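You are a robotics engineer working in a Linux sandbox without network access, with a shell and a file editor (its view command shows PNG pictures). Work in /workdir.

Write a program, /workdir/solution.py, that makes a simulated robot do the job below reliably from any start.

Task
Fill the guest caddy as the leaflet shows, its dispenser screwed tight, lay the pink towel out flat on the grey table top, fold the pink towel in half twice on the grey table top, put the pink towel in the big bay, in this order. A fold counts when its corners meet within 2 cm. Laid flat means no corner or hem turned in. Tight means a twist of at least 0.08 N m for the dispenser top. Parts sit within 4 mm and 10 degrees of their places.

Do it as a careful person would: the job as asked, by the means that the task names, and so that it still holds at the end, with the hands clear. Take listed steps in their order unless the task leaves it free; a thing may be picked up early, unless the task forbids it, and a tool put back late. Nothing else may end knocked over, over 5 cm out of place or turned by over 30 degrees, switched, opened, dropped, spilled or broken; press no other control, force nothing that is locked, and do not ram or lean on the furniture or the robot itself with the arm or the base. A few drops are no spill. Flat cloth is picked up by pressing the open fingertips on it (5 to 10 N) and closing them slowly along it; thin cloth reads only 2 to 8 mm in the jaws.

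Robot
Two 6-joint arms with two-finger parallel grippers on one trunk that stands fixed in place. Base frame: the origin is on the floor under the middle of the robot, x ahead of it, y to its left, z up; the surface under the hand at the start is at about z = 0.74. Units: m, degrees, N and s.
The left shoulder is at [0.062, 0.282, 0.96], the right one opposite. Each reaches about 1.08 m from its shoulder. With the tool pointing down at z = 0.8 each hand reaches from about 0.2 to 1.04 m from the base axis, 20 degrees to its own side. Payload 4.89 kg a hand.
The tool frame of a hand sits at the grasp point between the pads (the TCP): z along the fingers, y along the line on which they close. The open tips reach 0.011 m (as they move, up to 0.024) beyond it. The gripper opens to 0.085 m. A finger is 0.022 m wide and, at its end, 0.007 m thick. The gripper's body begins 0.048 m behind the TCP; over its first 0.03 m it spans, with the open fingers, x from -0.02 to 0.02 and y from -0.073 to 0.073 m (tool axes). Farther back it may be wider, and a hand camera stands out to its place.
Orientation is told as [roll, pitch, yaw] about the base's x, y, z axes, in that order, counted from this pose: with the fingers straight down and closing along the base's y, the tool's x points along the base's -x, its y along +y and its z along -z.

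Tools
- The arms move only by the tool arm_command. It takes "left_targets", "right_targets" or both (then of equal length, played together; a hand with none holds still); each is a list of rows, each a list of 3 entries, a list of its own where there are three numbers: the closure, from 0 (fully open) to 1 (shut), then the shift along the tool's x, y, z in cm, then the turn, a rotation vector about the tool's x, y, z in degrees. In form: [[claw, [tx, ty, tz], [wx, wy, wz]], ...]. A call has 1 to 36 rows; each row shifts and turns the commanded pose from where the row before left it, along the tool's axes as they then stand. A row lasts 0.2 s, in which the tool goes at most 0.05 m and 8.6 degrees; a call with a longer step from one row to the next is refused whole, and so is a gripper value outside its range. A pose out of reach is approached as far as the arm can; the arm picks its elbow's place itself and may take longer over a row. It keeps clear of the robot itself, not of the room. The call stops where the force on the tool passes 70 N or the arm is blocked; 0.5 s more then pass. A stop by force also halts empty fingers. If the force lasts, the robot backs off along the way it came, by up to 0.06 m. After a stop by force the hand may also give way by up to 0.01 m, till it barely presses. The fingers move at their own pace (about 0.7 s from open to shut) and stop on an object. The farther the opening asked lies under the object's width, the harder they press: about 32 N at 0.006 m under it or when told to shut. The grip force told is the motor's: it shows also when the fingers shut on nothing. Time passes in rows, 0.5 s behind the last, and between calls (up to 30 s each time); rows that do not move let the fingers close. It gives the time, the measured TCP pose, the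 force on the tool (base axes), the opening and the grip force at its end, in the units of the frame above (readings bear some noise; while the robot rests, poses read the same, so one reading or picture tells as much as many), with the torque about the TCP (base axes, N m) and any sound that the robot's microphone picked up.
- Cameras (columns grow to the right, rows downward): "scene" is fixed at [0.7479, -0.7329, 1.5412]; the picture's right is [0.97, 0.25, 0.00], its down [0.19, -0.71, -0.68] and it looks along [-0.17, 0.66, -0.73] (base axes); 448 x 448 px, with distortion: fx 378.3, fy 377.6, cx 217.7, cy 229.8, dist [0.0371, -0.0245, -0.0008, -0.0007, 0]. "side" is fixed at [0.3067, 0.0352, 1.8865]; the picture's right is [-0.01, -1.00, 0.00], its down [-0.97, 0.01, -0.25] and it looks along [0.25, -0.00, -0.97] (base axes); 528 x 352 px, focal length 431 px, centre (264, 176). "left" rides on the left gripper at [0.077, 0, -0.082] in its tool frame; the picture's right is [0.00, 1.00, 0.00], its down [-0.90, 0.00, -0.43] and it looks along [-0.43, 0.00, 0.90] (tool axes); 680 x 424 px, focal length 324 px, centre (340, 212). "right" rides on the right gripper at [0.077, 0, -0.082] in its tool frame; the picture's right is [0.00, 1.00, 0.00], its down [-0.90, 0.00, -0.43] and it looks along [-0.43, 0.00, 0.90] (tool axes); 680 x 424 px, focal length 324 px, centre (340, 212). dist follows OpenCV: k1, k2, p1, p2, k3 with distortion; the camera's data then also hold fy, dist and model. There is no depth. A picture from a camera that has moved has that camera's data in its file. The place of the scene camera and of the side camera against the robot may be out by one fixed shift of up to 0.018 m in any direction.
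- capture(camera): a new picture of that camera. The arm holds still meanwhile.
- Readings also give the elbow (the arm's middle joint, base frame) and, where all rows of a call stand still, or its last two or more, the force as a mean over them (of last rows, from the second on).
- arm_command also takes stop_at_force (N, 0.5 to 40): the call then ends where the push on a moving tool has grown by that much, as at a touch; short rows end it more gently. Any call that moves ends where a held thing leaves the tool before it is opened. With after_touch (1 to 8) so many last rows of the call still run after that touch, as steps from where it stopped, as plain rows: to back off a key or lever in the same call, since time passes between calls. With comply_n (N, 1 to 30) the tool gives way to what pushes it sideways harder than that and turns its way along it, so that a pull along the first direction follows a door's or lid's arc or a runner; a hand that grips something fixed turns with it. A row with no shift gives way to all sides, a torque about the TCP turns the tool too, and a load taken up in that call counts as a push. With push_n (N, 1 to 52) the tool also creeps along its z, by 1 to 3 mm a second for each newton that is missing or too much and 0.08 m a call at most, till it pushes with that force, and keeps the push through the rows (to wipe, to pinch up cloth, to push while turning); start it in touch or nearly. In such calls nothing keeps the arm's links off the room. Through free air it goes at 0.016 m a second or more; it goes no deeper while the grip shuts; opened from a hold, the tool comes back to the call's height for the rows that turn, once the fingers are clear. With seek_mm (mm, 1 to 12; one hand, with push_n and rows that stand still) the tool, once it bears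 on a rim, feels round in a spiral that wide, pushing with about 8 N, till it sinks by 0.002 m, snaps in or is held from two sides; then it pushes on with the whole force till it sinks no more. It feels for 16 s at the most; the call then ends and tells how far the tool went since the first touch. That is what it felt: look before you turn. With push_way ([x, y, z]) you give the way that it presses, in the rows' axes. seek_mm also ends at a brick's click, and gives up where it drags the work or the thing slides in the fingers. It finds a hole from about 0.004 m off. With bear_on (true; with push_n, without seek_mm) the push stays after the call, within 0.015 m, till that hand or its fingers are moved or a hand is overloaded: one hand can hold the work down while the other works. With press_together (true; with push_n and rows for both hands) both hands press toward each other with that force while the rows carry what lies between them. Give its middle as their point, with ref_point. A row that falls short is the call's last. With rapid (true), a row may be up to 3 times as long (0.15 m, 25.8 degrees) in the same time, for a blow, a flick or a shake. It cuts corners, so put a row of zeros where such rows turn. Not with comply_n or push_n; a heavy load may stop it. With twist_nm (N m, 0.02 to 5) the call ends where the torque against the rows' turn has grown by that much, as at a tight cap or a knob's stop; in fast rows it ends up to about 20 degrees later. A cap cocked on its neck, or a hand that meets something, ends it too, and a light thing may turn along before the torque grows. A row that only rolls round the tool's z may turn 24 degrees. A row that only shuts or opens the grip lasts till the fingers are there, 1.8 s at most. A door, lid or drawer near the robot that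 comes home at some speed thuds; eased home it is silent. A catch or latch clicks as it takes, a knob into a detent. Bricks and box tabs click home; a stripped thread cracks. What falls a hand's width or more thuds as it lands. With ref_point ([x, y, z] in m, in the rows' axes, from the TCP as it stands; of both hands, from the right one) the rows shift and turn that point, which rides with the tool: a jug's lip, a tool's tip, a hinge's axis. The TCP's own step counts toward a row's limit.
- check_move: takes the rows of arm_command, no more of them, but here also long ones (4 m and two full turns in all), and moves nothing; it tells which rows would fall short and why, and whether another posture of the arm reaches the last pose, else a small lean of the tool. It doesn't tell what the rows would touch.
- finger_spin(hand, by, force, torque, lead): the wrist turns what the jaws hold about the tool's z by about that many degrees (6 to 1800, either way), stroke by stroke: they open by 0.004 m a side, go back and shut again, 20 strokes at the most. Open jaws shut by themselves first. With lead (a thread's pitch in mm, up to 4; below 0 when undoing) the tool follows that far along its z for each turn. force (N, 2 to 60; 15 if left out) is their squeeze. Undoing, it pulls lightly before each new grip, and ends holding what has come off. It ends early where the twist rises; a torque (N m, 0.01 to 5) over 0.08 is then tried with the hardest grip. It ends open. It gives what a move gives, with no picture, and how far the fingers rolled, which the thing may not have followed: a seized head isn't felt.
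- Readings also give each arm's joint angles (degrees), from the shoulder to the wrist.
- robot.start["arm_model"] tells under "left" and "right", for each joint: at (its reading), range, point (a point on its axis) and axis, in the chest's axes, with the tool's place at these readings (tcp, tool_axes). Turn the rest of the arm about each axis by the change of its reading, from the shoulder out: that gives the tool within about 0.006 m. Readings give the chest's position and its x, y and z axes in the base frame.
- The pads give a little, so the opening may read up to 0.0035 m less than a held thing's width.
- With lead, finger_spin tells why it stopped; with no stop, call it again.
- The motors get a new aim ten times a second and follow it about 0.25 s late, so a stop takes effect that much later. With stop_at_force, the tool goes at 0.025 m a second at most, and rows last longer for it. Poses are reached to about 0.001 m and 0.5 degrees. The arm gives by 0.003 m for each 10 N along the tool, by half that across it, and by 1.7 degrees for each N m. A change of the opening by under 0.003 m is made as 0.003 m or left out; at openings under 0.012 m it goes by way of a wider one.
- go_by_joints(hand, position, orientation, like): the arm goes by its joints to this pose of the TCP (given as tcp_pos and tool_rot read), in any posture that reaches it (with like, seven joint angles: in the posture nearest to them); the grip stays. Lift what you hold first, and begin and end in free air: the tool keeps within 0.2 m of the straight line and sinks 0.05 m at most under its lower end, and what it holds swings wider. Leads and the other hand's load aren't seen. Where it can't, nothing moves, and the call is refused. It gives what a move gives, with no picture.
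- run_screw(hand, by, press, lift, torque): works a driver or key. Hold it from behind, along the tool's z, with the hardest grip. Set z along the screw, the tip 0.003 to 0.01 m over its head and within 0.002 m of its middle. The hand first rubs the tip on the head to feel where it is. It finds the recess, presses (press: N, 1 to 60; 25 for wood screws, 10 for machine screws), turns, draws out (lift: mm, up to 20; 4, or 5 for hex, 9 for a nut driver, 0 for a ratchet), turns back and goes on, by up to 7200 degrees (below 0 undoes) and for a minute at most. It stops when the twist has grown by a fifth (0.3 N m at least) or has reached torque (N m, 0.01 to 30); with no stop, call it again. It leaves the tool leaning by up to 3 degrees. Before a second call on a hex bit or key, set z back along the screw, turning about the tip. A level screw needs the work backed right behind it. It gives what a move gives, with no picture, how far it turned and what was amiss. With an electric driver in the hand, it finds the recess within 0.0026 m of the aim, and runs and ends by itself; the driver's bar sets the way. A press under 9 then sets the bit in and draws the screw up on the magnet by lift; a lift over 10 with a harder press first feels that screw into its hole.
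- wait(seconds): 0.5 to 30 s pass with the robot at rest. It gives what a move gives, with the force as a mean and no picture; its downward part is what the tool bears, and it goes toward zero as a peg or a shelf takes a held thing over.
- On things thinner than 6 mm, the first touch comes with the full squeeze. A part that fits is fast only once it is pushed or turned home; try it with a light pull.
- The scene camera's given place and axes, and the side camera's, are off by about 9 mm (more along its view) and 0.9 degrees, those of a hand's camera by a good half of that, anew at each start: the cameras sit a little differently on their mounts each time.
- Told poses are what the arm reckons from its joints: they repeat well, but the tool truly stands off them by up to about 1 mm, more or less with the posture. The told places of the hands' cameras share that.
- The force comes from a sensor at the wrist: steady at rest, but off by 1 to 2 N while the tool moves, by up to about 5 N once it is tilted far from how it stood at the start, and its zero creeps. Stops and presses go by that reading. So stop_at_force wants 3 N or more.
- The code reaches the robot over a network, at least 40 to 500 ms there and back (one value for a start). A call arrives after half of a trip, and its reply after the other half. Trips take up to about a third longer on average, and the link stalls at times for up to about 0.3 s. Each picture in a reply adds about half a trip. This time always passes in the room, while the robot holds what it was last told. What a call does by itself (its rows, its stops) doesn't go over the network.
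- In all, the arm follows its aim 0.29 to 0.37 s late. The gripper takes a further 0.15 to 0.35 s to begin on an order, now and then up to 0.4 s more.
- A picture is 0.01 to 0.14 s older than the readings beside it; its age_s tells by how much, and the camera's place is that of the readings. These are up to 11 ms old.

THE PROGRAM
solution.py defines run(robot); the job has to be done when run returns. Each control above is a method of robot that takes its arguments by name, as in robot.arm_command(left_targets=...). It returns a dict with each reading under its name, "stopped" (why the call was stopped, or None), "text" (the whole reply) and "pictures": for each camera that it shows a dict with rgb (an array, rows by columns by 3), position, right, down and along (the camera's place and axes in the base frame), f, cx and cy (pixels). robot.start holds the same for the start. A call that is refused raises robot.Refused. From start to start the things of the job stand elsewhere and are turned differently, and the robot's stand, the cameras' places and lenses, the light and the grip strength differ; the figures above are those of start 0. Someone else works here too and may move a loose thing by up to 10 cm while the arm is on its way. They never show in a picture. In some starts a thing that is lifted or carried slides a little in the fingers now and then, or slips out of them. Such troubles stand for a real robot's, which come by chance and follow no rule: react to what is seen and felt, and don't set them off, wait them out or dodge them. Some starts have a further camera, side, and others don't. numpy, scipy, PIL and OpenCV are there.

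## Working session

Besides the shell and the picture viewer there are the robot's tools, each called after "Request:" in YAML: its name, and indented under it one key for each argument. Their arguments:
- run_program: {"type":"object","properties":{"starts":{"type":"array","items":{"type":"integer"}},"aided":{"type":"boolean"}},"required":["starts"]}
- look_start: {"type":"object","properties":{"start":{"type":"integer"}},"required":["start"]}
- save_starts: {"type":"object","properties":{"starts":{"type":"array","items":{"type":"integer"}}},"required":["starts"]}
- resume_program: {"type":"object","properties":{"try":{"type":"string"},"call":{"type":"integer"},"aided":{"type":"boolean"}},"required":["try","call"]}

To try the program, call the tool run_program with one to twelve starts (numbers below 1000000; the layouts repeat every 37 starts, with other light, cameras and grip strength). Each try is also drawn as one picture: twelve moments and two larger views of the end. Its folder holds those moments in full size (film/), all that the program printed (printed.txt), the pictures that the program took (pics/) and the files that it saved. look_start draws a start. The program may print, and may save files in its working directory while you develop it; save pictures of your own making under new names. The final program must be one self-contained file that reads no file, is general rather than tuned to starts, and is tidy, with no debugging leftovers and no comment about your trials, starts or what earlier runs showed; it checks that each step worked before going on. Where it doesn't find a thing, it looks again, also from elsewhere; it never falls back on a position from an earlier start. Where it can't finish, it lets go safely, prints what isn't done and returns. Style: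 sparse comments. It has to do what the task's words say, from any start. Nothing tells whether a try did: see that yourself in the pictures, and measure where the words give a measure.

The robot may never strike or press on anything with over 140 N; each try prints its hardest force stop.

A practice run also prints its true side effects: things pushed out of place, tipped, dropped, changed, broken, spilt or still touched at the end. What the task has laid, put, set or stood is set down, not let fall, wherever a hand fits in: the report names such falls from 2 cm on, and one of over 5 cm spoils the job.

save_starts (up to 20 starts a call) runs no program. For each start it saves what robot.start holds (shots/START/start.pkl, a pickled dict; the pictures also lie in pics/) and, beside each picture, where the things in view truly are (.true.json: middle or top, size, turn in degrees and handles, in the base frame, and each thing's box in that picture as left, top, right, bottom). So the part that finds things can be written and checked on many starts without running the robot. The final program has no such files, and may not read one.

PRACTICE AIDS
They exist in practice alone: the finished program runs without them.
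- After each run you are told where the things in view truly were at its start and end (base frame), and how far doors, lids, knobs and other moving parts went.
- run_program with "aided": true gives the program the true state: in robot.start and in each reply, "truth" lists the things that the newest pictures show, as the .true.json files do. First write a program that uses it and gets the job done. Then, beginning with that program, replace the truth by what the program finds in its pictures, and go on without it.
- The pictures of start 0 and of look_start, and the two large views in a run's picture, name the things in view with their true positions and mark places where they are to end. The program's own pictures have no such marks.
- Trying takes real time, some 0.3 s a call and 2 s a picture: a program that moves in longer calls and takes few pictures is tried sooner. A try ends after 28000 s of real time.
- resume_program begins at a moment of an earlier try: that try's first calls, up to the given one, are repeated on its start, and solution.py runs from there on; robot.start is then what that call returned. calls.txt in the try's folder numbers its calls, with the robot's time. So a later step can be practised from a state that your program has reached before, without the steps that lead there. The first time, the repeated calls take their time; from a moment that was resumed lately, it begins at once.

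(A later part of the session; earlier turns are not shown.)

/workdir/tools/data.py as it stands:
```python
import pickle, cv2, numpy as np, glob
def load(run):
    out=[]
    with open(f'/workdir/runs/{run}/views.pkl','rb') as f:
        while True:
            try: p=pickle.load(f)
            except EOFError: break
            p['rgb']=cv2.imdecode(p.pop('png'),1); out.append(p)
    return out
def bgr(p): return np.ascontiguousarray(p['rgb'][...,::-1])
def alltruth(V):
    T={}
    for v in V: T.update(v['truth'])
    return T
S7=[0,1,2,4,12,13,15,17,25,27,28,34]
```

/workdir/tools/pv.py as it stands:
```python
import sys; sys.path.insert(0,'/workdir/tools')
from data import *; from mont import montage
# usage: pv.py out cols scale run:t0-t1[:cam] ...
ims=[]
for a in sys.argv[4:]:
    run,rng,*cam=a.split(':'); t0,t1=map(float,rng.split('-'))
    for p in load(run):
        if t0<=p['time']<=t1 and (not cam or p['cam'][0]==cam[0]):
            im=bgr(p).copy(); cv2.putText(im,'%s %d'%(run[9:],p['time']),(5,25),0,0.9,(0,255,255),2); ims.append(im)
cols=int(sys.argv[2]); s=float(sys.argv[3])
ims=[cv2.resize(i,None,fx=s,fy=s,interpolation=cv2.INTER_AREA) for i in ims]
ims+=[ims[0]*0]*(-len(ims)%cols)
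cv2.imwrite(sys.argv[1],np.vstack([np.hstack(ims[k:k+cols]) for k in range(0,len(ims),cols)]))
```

```bash
cd /workdir; awk '$1>=1160' runs/034_start33/log.txt | cut -c1-200; grep zone runs/034_start*/log.txt; ls runs/034_start33/film
```

```text
1161 carry l off [-3.1 -1.5 -1.1] yaw -45 F [1.2,0.2,-1.8] gap 3.1 
1164 carry l off [ 1.2 -0.7 -1.4] yaw -45 F [-0.4,-0.1,-0.3] gap 3.1 
1167 pic 80 r
1167   T [[0.574,-0.151,0.743],[0.687,0.004,0.743],[0.568,0.183,1.003],[0.556,0.106,0.743]] 0.310 1.010 sides [0.192,0.337,0.271,0.258]
1167   O [0.605,0.02] -0.9 [0.168,0.339] area 0.373 cut  [0.519,-0.095]:2.2 [0.574,-0.151]:0.6
1167 last 0.408
1167 trailing [0.574,-0.151,0.743] 0.603 0.408
1178 pinch 44 c0 r off [-15.   15.7  -4.2] yaw 45 F [1.5,-1.4,6.6] gap 6.0 
1178   at r [551.0,-100.9,743.2]
1181 carry l off [ 0.6 -0.5  0.8] yaw -45 F [-0.6,-0.3,-0.2] gap 3.1 
1181 carry r off [-0.5 -0.1 -2.6] yaw 45 F [0.6,-0.2,-0.1] gap 5.5 
1181 diagonal 0.477 1.000
1181   Tp [[0.582,-0.371,1.003],[0.571,-0.208,0.85],[0.569,0.138,0.997],[0.578,-0.111,0.9]] 0.280 1.032 sides [0.224,0.376,0.267,0.28]
1190 carry l off [ 0.2  0.1 -0.8] yaw -45 F [1.0,-1.7,1.0] gap 3.1 
1190 carry r off [-0.3  0.   0.5] yaw 45 F [0.6,1.4,0.4] gap 5.5 
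1191 carry l off [-0.1  0.2  0.3] yaw -45 F [0.6,0.3,0.6] gap 2.9 
1196 pic 81 l
1196   T [[0.478,-0.405,0.771],[0.616,-0.254,0.743],[0.455,0.074,0.743],[0.551,-0.161,0.745]] 0.360 0.800 sides [0.206,0.365,0.254,0.256]
1196   O [0.528,-0.166] 3.0 [0.166,0.484] area 0.361 cut  [0.617,-0.256]:0.5 [0.483,0.064]:2.8
1207 pinch 44 c-1 l off [ -0.3 -20.9  -0.7] yaw -0 F [-0.0,2.6,7.3] gap 3.6 
1207   at l [464.5,13.3,746.8]
1210 carry l off [-0.4  0.8 -2.9] yaw -0 F [-0.2,0.2,-0.2] gap 3.6 
1210 carry r off [-0.1 -1.8  0.6] yaw 90 F [0.7,-0.3,0.0] gap 5.5 
1210 edge length 0.443 [0, -90]
1210   Tp [[0.397,-0.351,1.011],[0.404,-0.204,0.851],[0.371,0.12,1.003],[0.397,-0.033,0.852]] 0.200 1.046 sides [0.217,0.359,0.217,0.356]
1219 carry l off [-0.6  0.7  0.8] yaw 0 F [0.0,-1.9,1.8] gap 3.6 
1219 carry r off [-0.7  1.4  6.1] yaw 90 F [-7.6,1.3,12.0] gap 6.5 
1226 pic 82 r
1226   T [[0.681,-0.367,0.753],[0.537,-0.205,0.746],[0.726,0.117,0.743],[0.529,-0.051,0.743]] 0.530 0.777 sides [0.217,0.373,0.259,0.351]
1226   O [0.634,-0.128] -2.9 [0.211,0.498] area 0.541 whole  [0.536,-0.205]:0.7 [0.729,0.117]:0.7 [0.529,-0.05]:0.7
1226 FAILED it does not lie flat
runs/034_start1/log.txt: 437 zone 0.315 0.699 -0.395 0.075 [0.507,-0.16,0.74] 0.031
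runs/034_start12/log.txt: 537 zone 0.215 0.628 -0.347 0.121 [0.448,-0.113,0.74] 0.031
runs/034_start13/log.txt: 421 zone 0.266 0.656 -0.345 0.124 [0.476,-0.11,0.74] 0.030
runs/034_start17/log.txt: 504 zone 0.317 0.768 -0.396 0.074 [0.543,-0.161,0.74] 0.031
runs/034_start2/log.txt: 398 zone 0.365 0.785 -0.345 0.125 [0.575,-0.11,0.74] 0.034
runs/034_start27/log.txt: 401 zone 0.315 0.744 -0.398 0.071 [0.53,-0.164,0.74] 0.031
runs/034_start28/log.txt: 399 zone 0.216 0.559 -0.393 0.077 [0.379,-0.158,0.74] 0.028
runs/034_start3/log.txt: 399 zone 0.265 0.664 -0.296 0.173 [0.484,-0.061,0.74] 0.033
runs/034_start33/log.txt: 396 zone 0.416 0.770 -0.345 0.123 [0.59,-0.111,0.74] 0.031
runs/034_start34/log.txt: 411 zone 0.214 0.652 -0.392 0.073 [0.472,-0.16,0.74] 0.040
runs/034_start6/log.txt: 380 zone 0.316 0.702 -0.295 0.175 [0.509,-0.06,0.74] 0.030
runs/034_start9/log.txt: 414 zone 0.214 0.551 -0.393 0.077 [0.371,-0.158,0.74] 0.029
00_0s.png
01_79s.png
02_152s.png
03_289s.png
04_442s.png
05_601s.png
06_668s.png
07_833s.png
08_936s.png
09_1093s.png
10_1157s.png
11_1229s.png
```

```bash
cd /workdir; awk '$1>=739' runs/034_start13/log.txt | grep -v "carry\|   at" | cut -c1-190 | head -90; python tools/pv.py v/a.png 3 0.6 034_start13:820-825 034_start13:1010-1040 034_start13:1120-1147
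```

```text
 739 pic 65 l
 739   T [[0.534,0.181,0.758],[0.54,0.193,0.749],[0.519,0.154,0.749],[0.549,0.198,0.767]] 0.250 0.782 sides [0.016,0.044,0.056,0.024]
 739   O [0.437,0.248] -7.2 [0.226,0.167] area 0.252 cut  [0.539,0.319]:1.4 [0.314,0.178]:1.2 [0.517,0.153]:1.7
 739 APART bay 55.056 [[-38.0,33.0],[8.0,4.0],[-37.0,34.0],[-36.0,29.0]] TRUE adj 53 max 53 [[-30.0,27.0],[9.0,6.0],[-18.0,21.0],[-35.0,36.0]]
 739 FAILED its corners lie 55 mm apart
 739 ATTEMPT 7 0.052 3.000 0.065 0.072
 758 pinch 36 c3 l off [-16.8   0.1 -11.8] yaw -90 F [2.8,0.4,2.9] gap 3.9 
 759   Tp [[0.534,0.18,0.76],[0.539,0.194,0.749],[0.519,0.154,0.749],[0.514,0.196,0.789]] 0.250 0.817 sides [0.018,0.045,0.058,0.039]
 772 pic 66 r
 772   T [[0.533,0.052,0.743],[0.5,-0.137,0.75],[0.448,0.21,0.802],[0.482,0.183,0.998]] 0.260 1.025 sides [0.192,0.355,0.201,0.291]
 772   O [0.476,0.035] 3.9 [0.152,0.343] area 0.336 cut  [0.502,-0.136]:2.8
 772 last 0.397
 772 trailing [0.502,-0.136,0.743] 2.766 0.397
 789 pic 67 r
 789   T [[0.505,0.048,0.743],[0.501,-0.095,0.747],[0.393,0.139,0.803],[0.466,0.18,0.998]] 0.320 1.025 sides [0.143,0.264,0.212,0.29]
 789   O [0.491,0.055] 9.6 [0.218,0.294] area 0.415 cut  [0.502,-0.096]:0.7 [0.603,0.044]:2.2
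 789 last 0.369
 789 trailing [0.502,-0.096,0.743] 0.719 0.369
 802 pinch 44 c1 r off [-16.3  13.2  -4.2] yaw 53 F [0.2,0.5,7.3] gap 3.9 
 805 diagonal 0.447 1.000
 805   Tp [[0.481,-0.19,0.853],[0.474,-0.353,1.001],[0.463,-0.092,0.896],[0.482,0.138,1.01]] 0.270 1.036 sides [0.22,0.282,0.257,0.364]
 823 pic 68 l
 823   T [[0.514,-0.24,0.743],[0.366,-0.372,0.769],[0.434,-0.132,0.743],[0.349,0.096,0.743]] 0.380 0.798 sides [0.2,0.251,0.243,0.374]
 823   O [0.427,-0.15] -0.2 [0.17,0.492] area 0.388 cut  [0.513,-0.24]:0.6
 836 pinch 44 c0 l off [-17.9 -12.7  -4.4] yaw -56 F [1.8,2.0,7.4] gap 6.0 
 836 FAILED the arms would meet
 855 pic 69 r
 855   T [[0.477,0.045,0.745],[0.536,-0.166,0.76],[0.473,-0.126,0.743],[0.571,-0.165,0.744]] 0.380 0.780 sides [0.22,0.077,0.105,0.23]
 855   O [0.484,-0.135] -21.1 [0.196,0.333] area 0.392 whole  [0.357,-0.252]:1.4 [0.437,-0.298]:1.4 [0.546,-0.245]:1.4 [0.48,0.047]:1.2
 868 pinch 44 c0 l off [-17.8 -12.3  -1.9] yaw -57 F [0.3,0.4,7.8] gap 7.1 
 879 pic 70 r
 879   T [[0.465,0.173,1.006],[0.486,0.163,0.834],[0.439,-0.092,0.744],[0.435,0.006,0.743]] 0.270 1.030 sides [0.174,0.274,0.098,0.313]
 879   O [0.472,0.061] 1.7 [0.177,0.299] area 0.338 cut  [0.44,-0.091]:0.5 [0.563,-0.017]:1.9
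 879 last 0.366
 879 trailing [0.44,-0.091,0.743] 0.544 0.366
 890 pinch 44 c2 r off [-8.9 19.1 -4.4] yaw 27 F [0.6,-1.0,7.7] gap 3.9 
 893 diagonal 0.436 -1.000
 893   Tp [[0.467,0.122,1.017],[0.476,-0.032,0.877],[0.468,-0.349,1.0],[0.478,-0.191,0.827]] 0.170 1.040 sides [0.208,0.34,0.235,0.366]
 911 pic 71 l
 911   T [[0.38,0.105,0.746],[0.438,-0.062,0.745],[0.364,-0.363,0.769],[0.55,-0.189,0.743]] 0.490 0.798 sides [0.177,0.311,0.256,0.34]
 911   O [0.446,-0.138] -0.1 [0.206,0.497] area 0.518 cut  [0.551,-0.191]:0.6 [0.373,0.114]:1.9
 922 pinch 44 c3 l off [-14.4 -16.1  -4.4] yaw -44 F [1.9,1.7,7.2] gap 6.4 
 926 edge length 0.222 [0, -90]
 926   Tp [[0.269,0.049,0.743],[0.212,-0.071,0.746],[0.282,-0.229,1.021],[0.289,0.011,1.011]] 0.150 1.041 sides [0.133,0.325,0.24,0.271]
 940 pic 72 r
 940   T [[0.239,0.035,0.741],[0.245,-0.128,0.769],[0.619,-0.225,0.744],[0.595,0.042,0.743]] 0.800 0.776 sides [0.165,0.387,0.268,0.356]
 940   O [0.438,-0.112] 4.7 [0.346,0.279] area 0.777 cut  [0.621,-0.225]:1.5 [0.594,0.041]:0.8
 953 pinch 44 c3 l off [-21.3  -3.   -4.3] yaw -81 F [2.3,0.2,6.6] gap 5.5 
 964 pic 73 r
 964   T [[0.58,0.069,0.743],[0.389,-0.075,0.775],[0.482,0.142,0.796],[0.466,0.178,0.992]] 0.270 1.023 sides [0.241,0.237,0.2,0.295]
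 964   O [0.482,0.065] -2.4 [0.194,0.306] area 0.362 cut  [0.583,0.07]:0.9
 964 last 0.368
 964 trailing [0.405,-0.085,0.743] 2.727 0.368
 982 pic 74 r
 982   T [[0.535,0.067,0.743],[0.498,-0.132,0.748],[0.469,0.192,0.792],[0.456,0.17,0.994]] 0.330 1.025 sides [0.202,0.328,0.204,0.283]
 982   O [0.492,0.045] -0.7 [0.179,0.351] area 0.419 cut  [0.499,-0.133]:0.6
 982 last 0.397
 982 trailing [0.499,-0.133,0.743] 0.587 0.397
 994 pinch 44 c1 r off [-19.3   8.8  -4.2] yaw 67 F [1.9,-0.5,6.9] gap 6.0 
 997 diagonal 0.460 1.000
 997   Tp [[0.45,-0.191,0.859],[0.474,-0.362,1.003],[0.512,-0.016,0.829],[0.469,0.138,1.002]] 0.300 1.034 sides [0.225,0.389,0.236,0.359]
1014 pic 75 l
1014   T [[0.481,-0.23,0.743],[0.368,-0.388,0.77],[0.578,-0.052,0.746],[0.349,0.097,0.743]] 0.640 0.799 sides [0.196,0.397,0.273,0.353]
1014   O [0.46,-0.152] -0.0 [0.235,0.497] area 0.606 cut  [0.579,-0.051]:0.7
1014 right flap
1016 pic 76 l
1016   T [[0.481,-0.23,0.743],[0.368,-0.388,0.77],[0.578,-0.052,0.746],[0.349,0.097,0.743]] 0.640 0.799 sides [0.196,0.397,0.273,0.353]
1016   O [0.398,-0.099] -28.3 [0.273,0.304] area 0.542 cut  [0.349,0.097]:0.4
1028 pinch 44 c3 l off [ 20.3 -10.5  -4.4] yaw 63 F [-2.1,0.2,6.8] gap 6.0 
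1036 pic 77 r
1036   T [[0.481,-0.23,0.743],[0.394,-0.378,0.753],[0.578,-0.052,0.746],[0.38,0.08,0.743]] 0.630 0.767 sides [0.172,0.374,0.238,0.326]
1036   O [0.48,-0.155] -0.2 [0.197,0.46] area 0.436 cut  [0.58,-0.05]:0.6
1048 pinch 44 c2 r off [-18.   12.6  -4. ] yaw 56 F [1.7,-1.0,6.6] gap 6.4 
1048 FAILED the arms would meet
1068 pic 78 r
1068   T [[0.506,-0.226,0.743],[0.383,-0.373,0.759],[0.5,-0.11,0.743],[0.455,0.048,0.743]] 0.440 0.792 sides [0.192,0.288,0.164,0.279]
1068   O [0.46,-0.179] -18.7 [0.165,0.429] area 0.456 whole  [0.38,-0.381]:1.1 [0.567,-0.101]:2.3 [0.454,0.047]:3.0
1080 pinch 44 c1 r off [-12.9  16.3   1.8] yaw 42 F [1.0,-0.6,3.9] gap 3.9 
1092 pic 79 l
1092   T [[0.521,-0.406,0.789],[0.477,-0.399,0.998],[0.465,-0.22,0.743],[0.504,-0.074,0.744]] 0.360 1.022 sides [0.214,0.312,0.151,0.335]
1092   O [0.503,-0.25] -4.0 [0.189,0.349] area 0.478 cut  [0.505,-0.074]:0.4
1092 last 0.407
1092 trailing [0.505,-0.074,0.743] 0.420 0.407
1104 pinch 44 c3 l off [-11.4 -18.7  -4.1] yaw -33 F [1.0,1.2,7.2] gap 5.5 
1106 diagonal 0.476 -1.000
1106   Tp [[0.452,-0.188,0.866],[0.476,-0.367,1.007],[0.504,-0.012,0.829],[0.469,0.144,0.998]] 0.270 1.032 sides [0.229,0.398,0.233,0.358]
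1124 pic 80 l
1124   T [[0.485,-0.237,0.743],[0.372,-0.402,0.773],[0.574,-0.053,0.747],[0.335,0.086,0.744]] 0.640 0.797 sides [0.202,0.404,0.276,0.356]
1124   O [0.459,-0.161] -0.1 [0.231,0.485] area 0.579 cut  [0.575,-0.052]:0.7
1124 right flap
```

View /workdir/v/a.png

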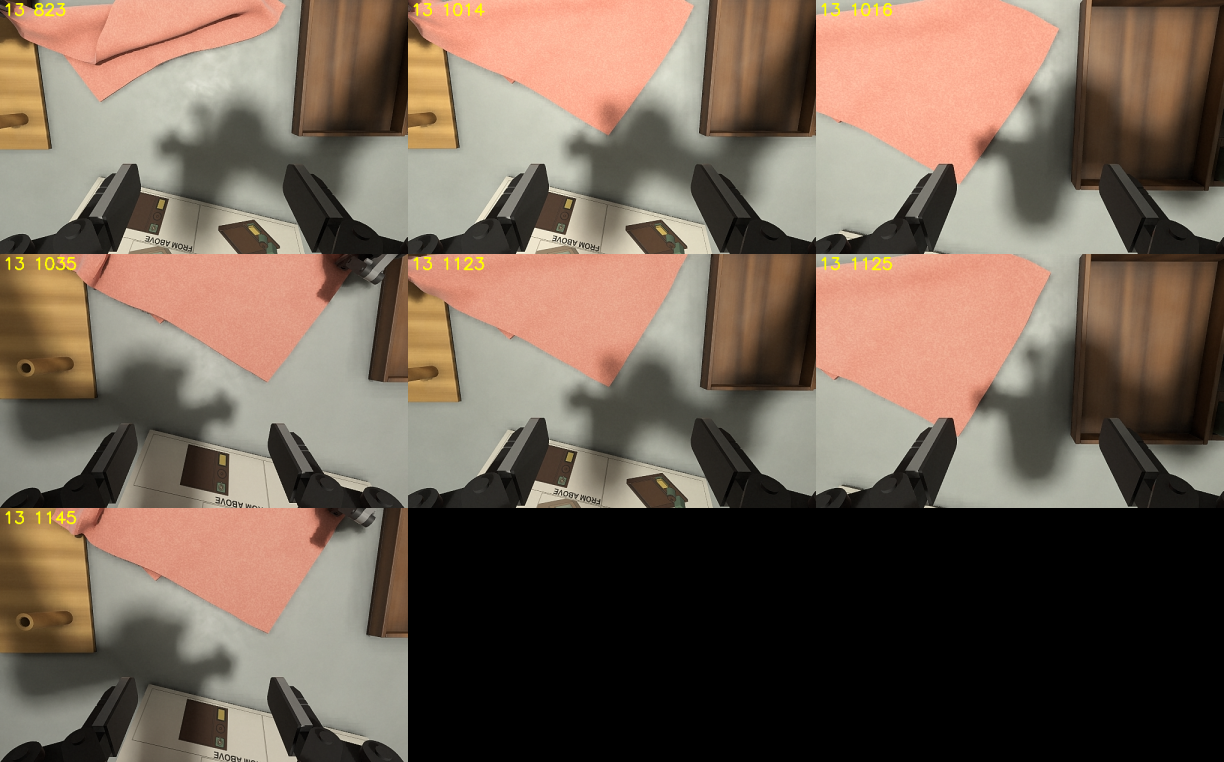

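```bash
cd /workdir; grep -h "ATTEMPT\|APART" runs/034_start*/log.txt | grep -v ATTEMPT | cut -c1-200; cat tools/tq5.py
```

```text
 725 APART table 22.810 [[-16.0,9.0],[5.0,2.0],[-17.0,10.0],[-12.0,10.0]] TRUE adj 22 max 22 [[-1.0,5.0],[-11.0,10.0],[5.0,5.0],[-16.0,12.0]]
 770 APART table 15.854 [[-10.0,2.0],[5.0,-4.0],[-9.0,3.0],[-5.0,3.0]] TRUE adj 14 max 14 [[-4.0,2.0],[-4.0,-3.0],[5.0,-1.0],[-8.0,5.0]]
 824 APART bay 12.255 [[-7.0,5.0],[4.0,-2.0],[-5.0,3.0],[-3.0,3.0]] TRUE adj 12 max 12 [[-4.0,4.0],[-8.0,-3.0],[4.0,-0.0],[-6.0,4.0]]
1050 APART table 31.717 [[2.0,-4.0],[8.0,-10.0],[-21.0,0.0],[-21.0,2.0]] TRUE adj 26 max 32 [[-21.0,2.0],[1.0,-11.0],[8.0,-9.0],[1.0,-1.0]]
1096 APART table 14.878 [[1.0,-4.0],[5.0,-7.0],[3.0,-3.0],[-8.0,-1.0]] TRUE adj 13 max 16 [[-9.0,-2.0],[2.0,-9.0],[7.0,-5.0],[4.0,-1.0]]
1151 APART bay 8.229 [[2.0,4.0],[3.0,1.0],[1.0,4.0],[-5.0,5.0]] TRUE adj 11 max 14 [[-5.0,3.0],[-4.0,-8.0],[4.0,-0.0],[3.0,5.0]]
 748 APART table 32.519 [[-21.0,6.0],[8.0,-8.0],[1.0,6.0],[4.0,5.0]] TRUE adj 32 max 32 [[2.0,6.0],[-19.0,6.0],[9.0,-7.0],[-21.0,6.0]]
 947 APART table 27.146 [[-11.0,8.0],[6.0,-0.0],[-12.0,9.0],[-19.0,11.0]] TRUE adj 28 max 28 [[-20.0,11.0],[6.0,1.0],[-1.0,4.0],[-9.0,9.0]]
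1001 APART table 29.008 [[-12.0,17.0],[7.0,2.0],[-17.0,17.0],[-8.0,14.0]] TRUE adj 21 max 23 [[-6.0,13.0],[7.0,4.0],[-11.0,16.0],[-12.0,17.0]]
1046 APART table 25.678 [[-14.0,23.0],[5.0,9.0],[-16.0,23.0],[2.0,12.0]] TRUE adj 19 max 23 [[0.0,13.0],[6.0,11.0],[-9.0,21.0],[-14.0,22.0]]
 637 APART table 26.376 [[5.0,-2.0],[16.0,-14.0],[-4.0,0.0],[-4.0,2.0]] TRUE adj 18 max 26 [[12.0,-6.0],[-4.0,3.0],[17.0,-13.0],[7.0,1.0]]
 684 APART table 24.381 [[-17.0,14.0],[5.0,4.0],[-17.0,15.0],[5.0,7.0]] TRUE adj 22 max 22 [[6.0,7.0],[-4.0,10.0],[0.0,5.0],[-14.0,17.0]]
 739 APART bay 55.056 [[-38.0,33.0],[8.0,4.0],[-37.0,34.0],[-36.0,29.0]] TRUE adj 53 max 53 [[-30.0,27.0],[9.0,6.0],[-18.0,21.0],[-35.0,36.0]]
 965 APART table 26.202 [[-14.0,13.0],[6.0,-1.0],[-16.0,13.0],[-11.0,14.0]] TRUE adj 24 max 24 [[-12.0,14.0],[-2.0,13.0],[4.0,1.0],[-15.0,14.0]]
1011 APART table 12.566 [[-8.0,1.0],[5.0,1.0],[4.0,2.0],[4.0,-0.0]] TRUE adj 20 max 20 [[4.0,-0.0],[4.0,5.0],[8.0,-10.0],[-9.0,1.0]]
1064 APART bay 34.342 [[-8.0,13.0],[4.0,1.0],[-20.0,26.0],[-20.0,23.0]] TRUE adj 20 max 34 [[-20.0,27.0],[-4.0,20.0],[4.0,2.0],[-8.0,12.0]]
1262 APART table 27.414 [[-7.0,4.0],[6.0,-4.0],[-8.0,5.0],[-20.0,5.0]] TRUE adj 20 max 27 [[-21.0,5.0],[-1.0,2.0],[5.0,-0.0],[-7.0,8.0]]
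1309 APART table 18.109 [[-4.0,3.0],[6.0,-3.0],[-6.0,3.0],[6.0,-11.0]] TRUE adj 15 max 15 [[-3.0,-10.0],[5.0,-5.0],[6.0,-1.0],[-6.0,5.0]]
1364 APART bay 32.883 [[-6.0,7.0],[20.0,-13.0],[-4.0,5.0],[6.0,-3.0]] TRUE adj 34 max 34 [[23.0,-15.0],[1.0,-1.0],[6.0,2.0],[-4.0,6.0]]
 601 APART table 20.275 [[-13.0,9.0],[3.0,-2.0],[-14.0,9.0],[-12.0,10.0]] TRUE adj 17 max 19 [[-13.0,9.0],[0.0,7.0],[4.0,1.0],[-11.0,10.0]]
 646 APART table 9.620 [[-3.0,1.0],[4.0,2.0],[3.0,2.0],[-5.0,4.0]] TRUE adj 14 max 17 [[-7.0,3.0],[4.0,4.0],[7.0,-7.0],[-3.0,3.0]]
 699 APART bay 7.822 [[-1.0,-4.0],[3.0,1.0],[-3.0,4.0],[-0.0,4.0]] TRUE adj 15 max 18 [[-1.0,5.0],[4.0,3.0],[8.0,-11.0],[1.0,-2.0]]
1201 APART table 35.871 [[-26.0,17.0],[2.0,1.0],[-29.0,19.0],[-1.0,6.0]] TRUE adj 33 max 33 [[-16.0,7.0],[-2.0,8.0],[3.0,4.0],[-26.0,19.0]]
1028 APART table 35.683 [[-24.0,16.0],[3.0,-3.0],[-27.0,17.0],[-17.0,15.0]] TRUE adj 34 max 34 [[-16.0,17.0],[-2.0,9.0],[4.0,0.0],[-25.0,17.0]]
 832 APART table 25.649 [[-17.0,9.0],[4.0,-1.0],[-19.0,9.0],[0.0,6.0]] TRUE adj 24 max 24 [[-15.0,7.0],[2.0,8.0],[5.0,1.0],[-16.0,11.0]]
1236 APART table 42.670 [[-34.0,11.0],[3.0,-3.0],[-37.0,11.0],[-4.0,1.0]] TRUE adj 40 max 40 [[-17.0,5.0],[-4.0,5.0],[3.0,-1.0],[-35.0,12.0]]
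 958 APART table 32.012 [[-20.0,15.0],[5.0,-1.0],[-22.0,16.0],[-14.0,3.0]] TRUE adj 31 max 31 [[-14.0,3.0],[1.0,4.0],[5.0,2.0],[-22.0,18.0]]
 620 APART table 37.686 [[-29.0,14.0],[3.0,-0.0],[-32.0,14.0],[-14.0,6.0]] TRUE adj 35 max 35 [[-13.0,5.0],[-4.0,6.0],[3.0,1.0],[-29.0,15.0]]
 843 APART table 35.126 [[-25.0,8.0],[3.0,-4.0],[-29.0,10.0],[-22.0,12.0]] TRUE adj 31 max 31 [[-21.0,11.0],[-1.0,7.0],[4.0,-0.0],[-25.0,12.0]]
1031 APART table 40.669 [[-29.0,16.0],[4.0,-1.0],[-33.0,16.0],[-14.0,8.0]] TRUE adj 37 max 37 [[-13.0,7.0],[1.0,4.0],[4.0,2.0],[-29.0,18.0]]
 665 APART table 19.344 [[-9.0,9.0],[6.0,1.0],[-12.0,10.0],[2.0,2.0]] TRUE adj 17 max 22 [[-16.0,5.0],[1.0,5.0],[6.0,3.0],[-9.0,11.0]]
 718 APART bay 11.627 [[4.0,-1.0],[11.0,-7.0],[3.0,1.0],[7.0,-2.0]] TRUE adj 9 max 13 [[-1.0,-3.0],[6.0,-3.0],[12.0,-5.0],[5.0,1.0]]
 989 APART table 35.194 [[-26.0,18.0],[6.0,3.0],[-14.0,16.0],[-15.0,16.0]] TRUE adj 33 max 33 [[-14.0,18.0],[-1.0,12.0],[6.0,6.0],[-24.0,19.0]]
1175 APART table 32.370 [[-21.0,17.0],[6.0,-1.0],[-22.0,17.0],[-24.0,10.0]] TRUE adj 32 max 32 [[-8.0,7.0],[3.0,6.0],[7.0,1.0],[-21.0,17.0]]
import sys,re,glob,numpy as np
sys.path.insert(0,'/workdir/tools')
from tq import order
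def allstages(d):
    out=[];T=None;cur=None;flat=None
    for l in open(d+'/log.txt'):
        m=re.search(r'  (T\w*) (\[\[.*?\]\])',l)
        if m:
            X=np.array(eval(m[2]))*1000; X[:,2]-=740
            if m[1]=='T':
                T=X
                if cur is not None and len(cur['peek'])>=2 and 'after' not in cur: cur['after']=X
            elif cur is not None and 'after' not in cur: cur['peek'].append(X)
        if 'FLAT' in l: flat=T; cur=None
        if ' pair ' in l and flat is not None: cur=dict(before=T,flat=flat,at={},peek=[],gap={},carry=[],open=0,t=l.split()[0],pair=l.split()[5:]); out.append(cur)
        if cur is None or 'after' in cur or len(cur['peek'])>=2: continue
        m=re.search(r'  at (\w) (\S+)',l)
        if m and not cur['carry']: cur['at'][m[1]]=np.array(eval(m[2]))
        m=re.search(r'pinch (\S+) \S+ (\w) .*gap (\S+)',l)
        if m and not cur['carry']: cur['gap'][m[2]]=float(m[3]); cur['open']=int(m[1])
        m=re.search(r'carry (\w) .*gap (\S+)',l)
        if m: cur['carry'].append(float(m[2]))
    return out
def f2rows(runs):
  rows=[]
  for run in runs:
    for d in sorted(glob.glob(f'/workdir/runs/{run}_start*')):
      prev=None
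      for a in allstages(d):
        fl,nl,nr,fr=order(a['flat']); L1,L2,L3,L4=nl,nr,fr,fl; B=a['before']
        if np.linalg.norm(B[L1]-B[L4])<200 or np.linalg.norm(B[L1]-B[L2])>40 or 'l' not in a['at']: continue
        p=max(a['at'].values(),key=lambda q:q[1])
        def off(i,j):
            d=(B[j]-B[i])[:2]; n=np.linalg.norm(d); return (p-(B[i]+B[j])/2)[:2]@d/n, (p-(B[i]+B[j])/2)[:2]@np.array([d[1],-d[0]])/n
        r=dict(run=run,s=d.split('start')[1],t=a['t'],open=a['open'],gap=a['gap'].get('l'),carry=a['carry'][:1],pair=a['pair'],again=prev is a['flat'],B=B[[L1,L2,L3,L4]]); prev=a['flat']
        (r['top'],r['ty']),(r['bot'],r['by'])=off(L1,L4),off(L2,L3)
        r['lt'],r['lb']=np.linalg.norm(B[L1]-B[L4]),np.linalg.norm(B[L2]-B[L3])
        if 'after' in a:
            H=a['peek'][0]; r['h']=np.array([H[L2,2]-H[i,2] for i in (L1,L3,L4)]); A=a['after']; r['res']=np.array([A[i,0]-A[L2,0] for i in (L1,L3,L4)])
            r['max']=np.linalg.norm((A[:,None]-A[None])[...,:2],axis=2).max(); r['A']=A[[L1,L2,L3,L4]]
        rows.append(r)
  return rows
if __name__=='__main__':
  for r in sorted(f2rows(sys.argv[1:]),key=lambda r:(r['open']>55,r['top'])):
    print('%s %-3s %4s%s o%d top %5.1f bot %5.1f in %3.0f %3.0f len %3.0f %3.0f gap %4.1f %s %-10s'%(r['run'],r['s'],r['t'],'*' if r['again'] else ' ',r['open'],r['top'],r['bot'],r['ty'],r['by'],r['lt'],r['lb'],r['gap'],r['carry'],r['pair'][0][:8]),
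      ('hang %3d %3d %3d res %3d %3d %3d sum %3d max %2d'%(*r['h'],*r['res'],r['res'][0]+r['res'][2]-r['res'][1],r['max'])) if 'res' in r else 'thin')
```

```bash
cd /workdir; python tools/tq5.py 024 025 026 027 028 029 030 031 032 033 2>&1 | sort -k1,1 -s | cut -c1-150; for r in 024 025 026 027 028 029 030 031 032 033; do f=$(ls -d runs/${r}_start* | head -1); echo $r $(ls -d runs/${r}_start* | wc -l) $(grep -h "f2=dict" $f/solution.py | cut -c1-200); done
```

```text
                    ~~~~~~^^^^^^^^^^^^^^
             ~~~~^^^^^^^^^^^^^^
             ~~~~~~~~~^^^
    for r in sorted(f2rows(sys.argv[1:]),key=lambda r:(r['open']>55,r['top'])):
    for a in allstages(d):
    for l in open(d+'/log.txt'):
  File "/workdir/tools/tq5.py", line 44, in <module>
  File "/workdir/tools/tq5.py", line 29, in f2rows
  File "/workdir/tools/tq5.py", line 6, in allstages
FileNotFoundError: [Errno 2] No such file or directory: '/workdir/runs/029_start27/log.txt'
Traceback (most recent call last):
024 12 f2=dict(open=(0.05, 0.06)[k // 2 % 2], bias=0.008, drag=0.05, low=(0.012, 0.026)[k % 2], aside=(0.022, -0.028), far=0.36),
025 12 f2=dict(open=0.05, bias=0.004, drag=0.05, low=(0.012, 0.016, 0.02)[k % 3], recline=(45, 55, 45)[k % 3], aside=(0.022, -0.028), far=0.36),
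026 12 f2=dict(open=0.05, bias=(0.004, 0.006)[k // 6], drag=0.05, low=(0.008, 0.016)[k // 3 % 2], aside=(0.022, -0.028), far=0.36),
027 12 f2=dict(open=0.05, bias=0.005, drag=0.05, low=(0.012, 0.016)[k % 2], aside=(0.022, -0.031), last=last, recline=(80, 80, 60)[k // 2 % 3]))
028 12 f2=dict(open=0.05, bias=(0.004, 0.003)[k // 3 % 2], drag=0.05, low=0.012, aside=(0.022, -0.031), recline=(45, 45, 60)[k % 3]))
029 1
030 1
031 1 f2=dict(open=0.05, bias=0.002, drag=0.05, low=0.012, aside=(0.022, -0.031), recline=45))
032 1
033 1
```

```bash
cd /workdir; python tools/tq5.py 024 025 026 027 028 2>&1 | sort -k1,1 -s | cut -c1-150; for r in 024 025 026 027 028; do grep -h " pair " runs/${r}_start*/log.txt | cut -d' ' -f2- | awk '{print $(NF-1),$NF}' | sort | uniq -c | sort -rn | head -6 | tr '\n' ';'; echo; done
```

```text
024 33   252  o50 top -26.6 bot  -4.5 in  36  41 len 278 276 gap  4.8 [4.1] -79/-12    hang -74   0  -5 res  -7  44  85 sum  34 max 120
024 90   190  o50 top   6.0 bot   8.1 in  11  28 len 280 275 gap  7.1 [6.8] -87/-0     hang -25 -30 -43 res -46 -31 -33 sum -48 max 46
024 165  200  o50 top   7.9 bot   5.8 in  26  17 len 278 275 gap 10.1 [9.2] -89/-0     hang  -9  -5 -15 res -23   1 -13 sum -37 max 27
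024 54   194  o50 top  10.6 bot  -1.6 in  32  30 len 279 276 gap  8.4 [8.4] -88/-12    hang  -7   6 -15 res -19  12  -1 sum -32 max 33
024 17   227  o59 top   3.5 bot   9.4 in  22  26 len 279 275 gap  9.2 [8.4] -91/-0     hang -17 -28 -37 res -34 -34 -34 sum -34 max 34
024 16   195  o60 top  11.5 bot   0.6 in  30  29 len 279 275 gap 10.6 [10.3] -89/-12    hang  -7   0 -23 res -25   6 -21 sum -52 max 34
024 91   160  o60 top  15.2 bot   0.1 in  40  38 len 279 276 gap  8.9 [8.3] -88/-12    hang  -3   2 -20 res -15   4 -25 sum -44 max 33
024 53   172  o60 top  28.9 bot   8.4 in  24  30 len 275 277 gap  8.6 [8.6] -96/-0     hang  12  -3 -44 res   1   5 -32 sum -36 max 39
025 165  226  o50 top   2.5 bot  -0.1 in  28  24 len 276 276 gap  7.6 [7.6] -88/-0/t   hang -12   3 -13 res -25   5  -7 sum -37 max 30
025 202  178  o50 top   4.2 bot  -1.8 in  27  17 len 279 276 gap  8.8 [7.6] -90/-0/t   hang -12   2 -18 res -22   6  -3 sum -31 max 28
025 70   183  o50 top   4.3 bot   5.2 in  28  18 len 279 278 gap  8.0 [7.6] -91/-0/t   hang -14   0 -12 res -35   8  -1 sum -44 max 46
025 17   197  o50 top   4.7 bot   0.7 in  29  18 len 279 277 gap 10.7 [9.2] -90/-0/t   hang -11   0 -14 res -22   1 -14 sum -37 max 25
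025 91   187  o50 top   4.8 bot   4.7 in  27  19 len 279 275 gap  8.3 [8.3] -92/-0/t   hang  -7   4  -7 res -25   7   4 sum -28 max 33
025 107  194  o50 top   4.9 bot   6.4 in  26  16 len 277 279 gap  8.6 [7.4] -89/-0/t   hang -12  -3 -14 res -29   4   2 sum -31 max 35
025 90   216  o50 top   5.3 bot   1.2 in  28  20 len 279 277 gap 10.5 [8.8] -90/-0/t   hang  -8   4  -6 res -26   6   2 sum -30 max 33
025 16   165  o50 top   5.4 bot   2.3 in  28  14 len 279 278 gap 10.6 [9.1] -91/-0/t   hang -10   1 -21 res -19   1 -16 sum -36 max 23
025 54   173  o50 top   5.5 bot   1.2 in  28  18 len 279 278 gap  8.4 [7.7] -90/-0/t   hang  -9   3 -17 res -22   3 -17 sum -42 max 27
025 33   179  o50 top   6.1 bot   3.9 in  27  18 len 277 278 gap 10.3 [9.1] -89/-0/t   hang -11   1  -9 res -28   4 -13 sum -45 max 33
025 128  161  o68 top   6.0 bot  -0.2 in  29  18 len 279 276 gap 44.9 [] -90/-0/t   thin
026 202  174  o50 top   2.7 bot  -3.7 in  28  14 len 279 276 gap  7.6 [6.4] -90/-0/t   hang -24   2 -23 res  15 103  31 sum -57 max 132
026 128  165  o50 top   3.3 bot  -1.8 in  28  15 len 279 276 gap  7.6 [6.0] -89/-0/t   hang -24   2 -27 res -35   8 -16 sum -59 max 48
026 17   227  o50 top   3.7 bot   3.9 in  29  17 len 279 278 gap 10.1 [9.7] -92/-0/t   hang -12   3  -7 res -32   5  -3 sum -40 max 39
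026 165  255  o50 top   4.5 bot   6.4 in  28  13 len 279 276 gap 10.1 [8.7] -89/-0/t   hang  -8  -4 -14 res -20   4  -3 sum -27 max 28
026 54   161  o50 top   4.6 bot  -1.1 in  26  15 len 279 277 gap  6.5 [4.3] -91/-0/t   hang -30   0 -27 res  18  95  40 sum -37 max 128
026 16   232  o50 top   5.9 bot   2.1 in  28  19 len 278 276 gap  9.5 [8.7] -93/-0/t   hang  -9   3 -16 res -25   5 -15 sum -45 max 31
026 90   156  o50 top   6.7 bot   0.7 in  27  16 len 279 276 gap 10.9 [9.2] -90/-0/t   hang  -7   1 -17 res -19   3  -8 sum -30 max 23
026 70   161  o50 top   7.2 bot   0.9 in  28  19 len 279 276 gap 12.4 [10.0] -91/-0/t   hang  -6   5 -10 res -20   5  -9 sum -34 max 26
026 107  188  o50 top   7.9 bot   7.8 in  26  18 len 278 278 gap 10.5 [9.4] -90/-0/t   hang  -9   2 -14 res -23   6  -6 sum -35 max 29
026 33   188  o50 top   8.3 bot   8.3 in  26  17 len 277 277 gap  6.7 [4.8] -94/-0/t   hang -27  -2 -33 res  59 133  62 sum -12 max 142
026 53   228  o50 top   9.1 bot   8.0 in  27  16 len 278 274 gap 10.1 [9.4] -92/-0/t   hang -10  -3 -21 res -25   2 -16 sum -43 max 30
027 165  229  o50 top   3.5 bot   4.6 in  30  23 len 277 277 gap  9.2 [8.7] -90/-0/t   hang   0   0 -22 res -16   6  -7 sum -29 max 25
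027 202  178  o50 top   4.2 bot   4.9 in  30  24 len 279 277 gap  4.8 [4.4] -91/-0/t   thin
027 54   154  o50 top   4.3 bot   6.7 in  31  31 len 278 277 gap  7.9 [6.0] -92/-12/   thin
027 17   225  o50 top   5.0 bot   6.4 in  30  25 len 278 277 gap  8.4 [8.0] -90/-0/t   hang  -1  -5 -27 res -16   3 -11 sum -30 max 21
027 16   225  o50 top   5.4 bot   2.7 in  33  27 len 278 277 gap  9.9 [9.1] -87/-12/   hang   1  -2 -27 res -11   5 -14 sum -30 max 21
027 90   157  o50 top   5.6 bot   2.0 in  30  22 len 278 276 gap 10.9 [8.8] -90/-0/t   hang   0  -3 -26 res -12   5 -12 sum -29 max 21
027 70   153  o50 top   5.8 bot   1.4 in  30  25 len 280 277 gap 10.8 [8.4] -90/-0/t   hang  -4  -7 -40 res -13   4 -25 sum -42 max 31
027 54   192* o50 top   6.1 bot   6.1 in  34  33 len 264 273 gap  7.2 [4.8] -92/-12/   thin
027 128  158  o50 top   6.4 bot   1.1 in  34  25 len 279 276 gap 13.6 [9.7] -90/-12/   hang   0  -3 -46 res  -8   6 -34 sum -48 max 43
027 107  221  o50 top   7.0 bot   7.3 in  30  23 len 279 276 gap  8.6 [8.2] -91/-0/t   hang  -1 -31 -45 res -13 -23 -27 sum -17 max 30
027 33   179  o50 top   7.7 bot   0.6 in  30  23 len 277 275 gap 11.3 [8.9] -88/-0/t   hang   0  -5 -31 res -10   6 -18 sum -34 max 27
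027 53   277  o50 top   7.9 bot   9.4 in  32  27 len 278 276 gap  8.2 [7.4] -89/-12/   hang -21 -41 -65 res -31 -36 -52 sum -47 max 54
027 54   228* o50 top  15.0 bot   5.4 in  36  32 len 254 273 gap 10.8 [8.9] -92/-12/   hang  18  -7 -63 res   6   2 -48 sum -44 max 55
028 14   623  o50 top   2.6 bot   4.2 in  32  25 len 279 277 gap  9.2 [8.4] -89/-0/t   hang  -4  -1 -23 res -15   6  -8 sum -29 max 24
028 5    527  o50 top   3.7 bot  -1.0 in  33  29 len 278 279 gap 12.7 [9.6] -88/-12/   hang   1  -1 -38 res  -9   6 -23 sum -38 max 33
028 15   546  o50 top   3.8 bot  -1.9 in  37  32 len 278 276 gap  8.1 [7.5] -90/-12/   hang  -8   0 -21 res -17   6 -12 sum -35 max 28
028 21   568  o50 top   3.9 bot   2.2 in  33  32 len 278 276 gap 12.0 [10.3] -88/-12/   hang  -2  -2 -23 res -12   4 -13 sum -29 max 18
028 16   626  o50 top   4.4 bot   8.3 in  30  27 len 278 277 gap  8.4 [6.5] -91/-0/t   thin
028 33   543  o50 top   4.5 bot  -3.4 in  32  34 len 279 278 gap  7.7 [7.7] -88/-12/   hang  -3  -4 -37 res -14   7 -20 sum -41 max 30
028 17   685  o50 top   6.3 bot   2.8 in  18  31 len 279 278 gap 10.5 [9.2] -91/-0/t   hang  -1  -1 -25 res -14   5 -15 sum -34 max 21
028 0    492  o50 top   7.0 bot  -0.1 in  32  26 len 278 277 gap 10.1 [8.9] -90/-0/t   hang  -1  -3 -26 res -12   7 -13 sum -32 max 21
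028 16   662* o50 top   8.2 bot  11.4 in  34  32 len 262 272 gap  9.9 [9.5] -89/-12/   hang -21 -37 -64 res -36 -33 -52 sum -55 max 56
      4 90/-12 90/12;      2 4/-0 4/12;      2 -88/-12 92/0;      2 -0/-0 -0/12;      1 91/-24 91/0;      1 89/-12 89/12;
      6 91/-12/t22/r0 91/12/t22/r0;      4 -90/-0/t0/r45 90/0/t0/r45;      2 90/-12/t22/r0 90/12/t22/r0;      2 89/-12/t22/r0 89/12/t22/r0;      2 5/-12/t0/r24 5/0/t0/r40;      2 -89/-0/t0/r45 91/0/t0/r45;
      3 4/-0/t0 4/12/t0;      3 -92/-0/t22 88/0/t22;      3 -90/-0/t0 90/0/t0;      3 -89/-0/t22 91/0/t22;      3 -87/-0/t22 93/0/t22;      2 91/-12/t22 91/12/t22;
      3 88/-12/t22/r0 88/12/t22/r0;      3 -92/-12/t0/r68 88/0/t0/r68;      3 -90/-0/t22/r0 90/0/t22/r0;      2 91/-12/t22/r0 91/12/t22/r0;      2 90/-12/t22/r0 90/12/t22/r0;      2 0/-12/t0/r60 0/0/t0/r60;
      2 88/-12/t22/r-45 88/12/t22/r-45;      2 3/-12/t0/r78 3/12/t0/r66;      2 -92/-0/t22/r0 88/0/t22/r0;      2 -88/-12/t0/r60 92/0/t0/r60;      1 93/-12/t22/r-45 93/12/t22/r-45;      1 90/-12/t22/r-32 90/12/t22/r-32;
```

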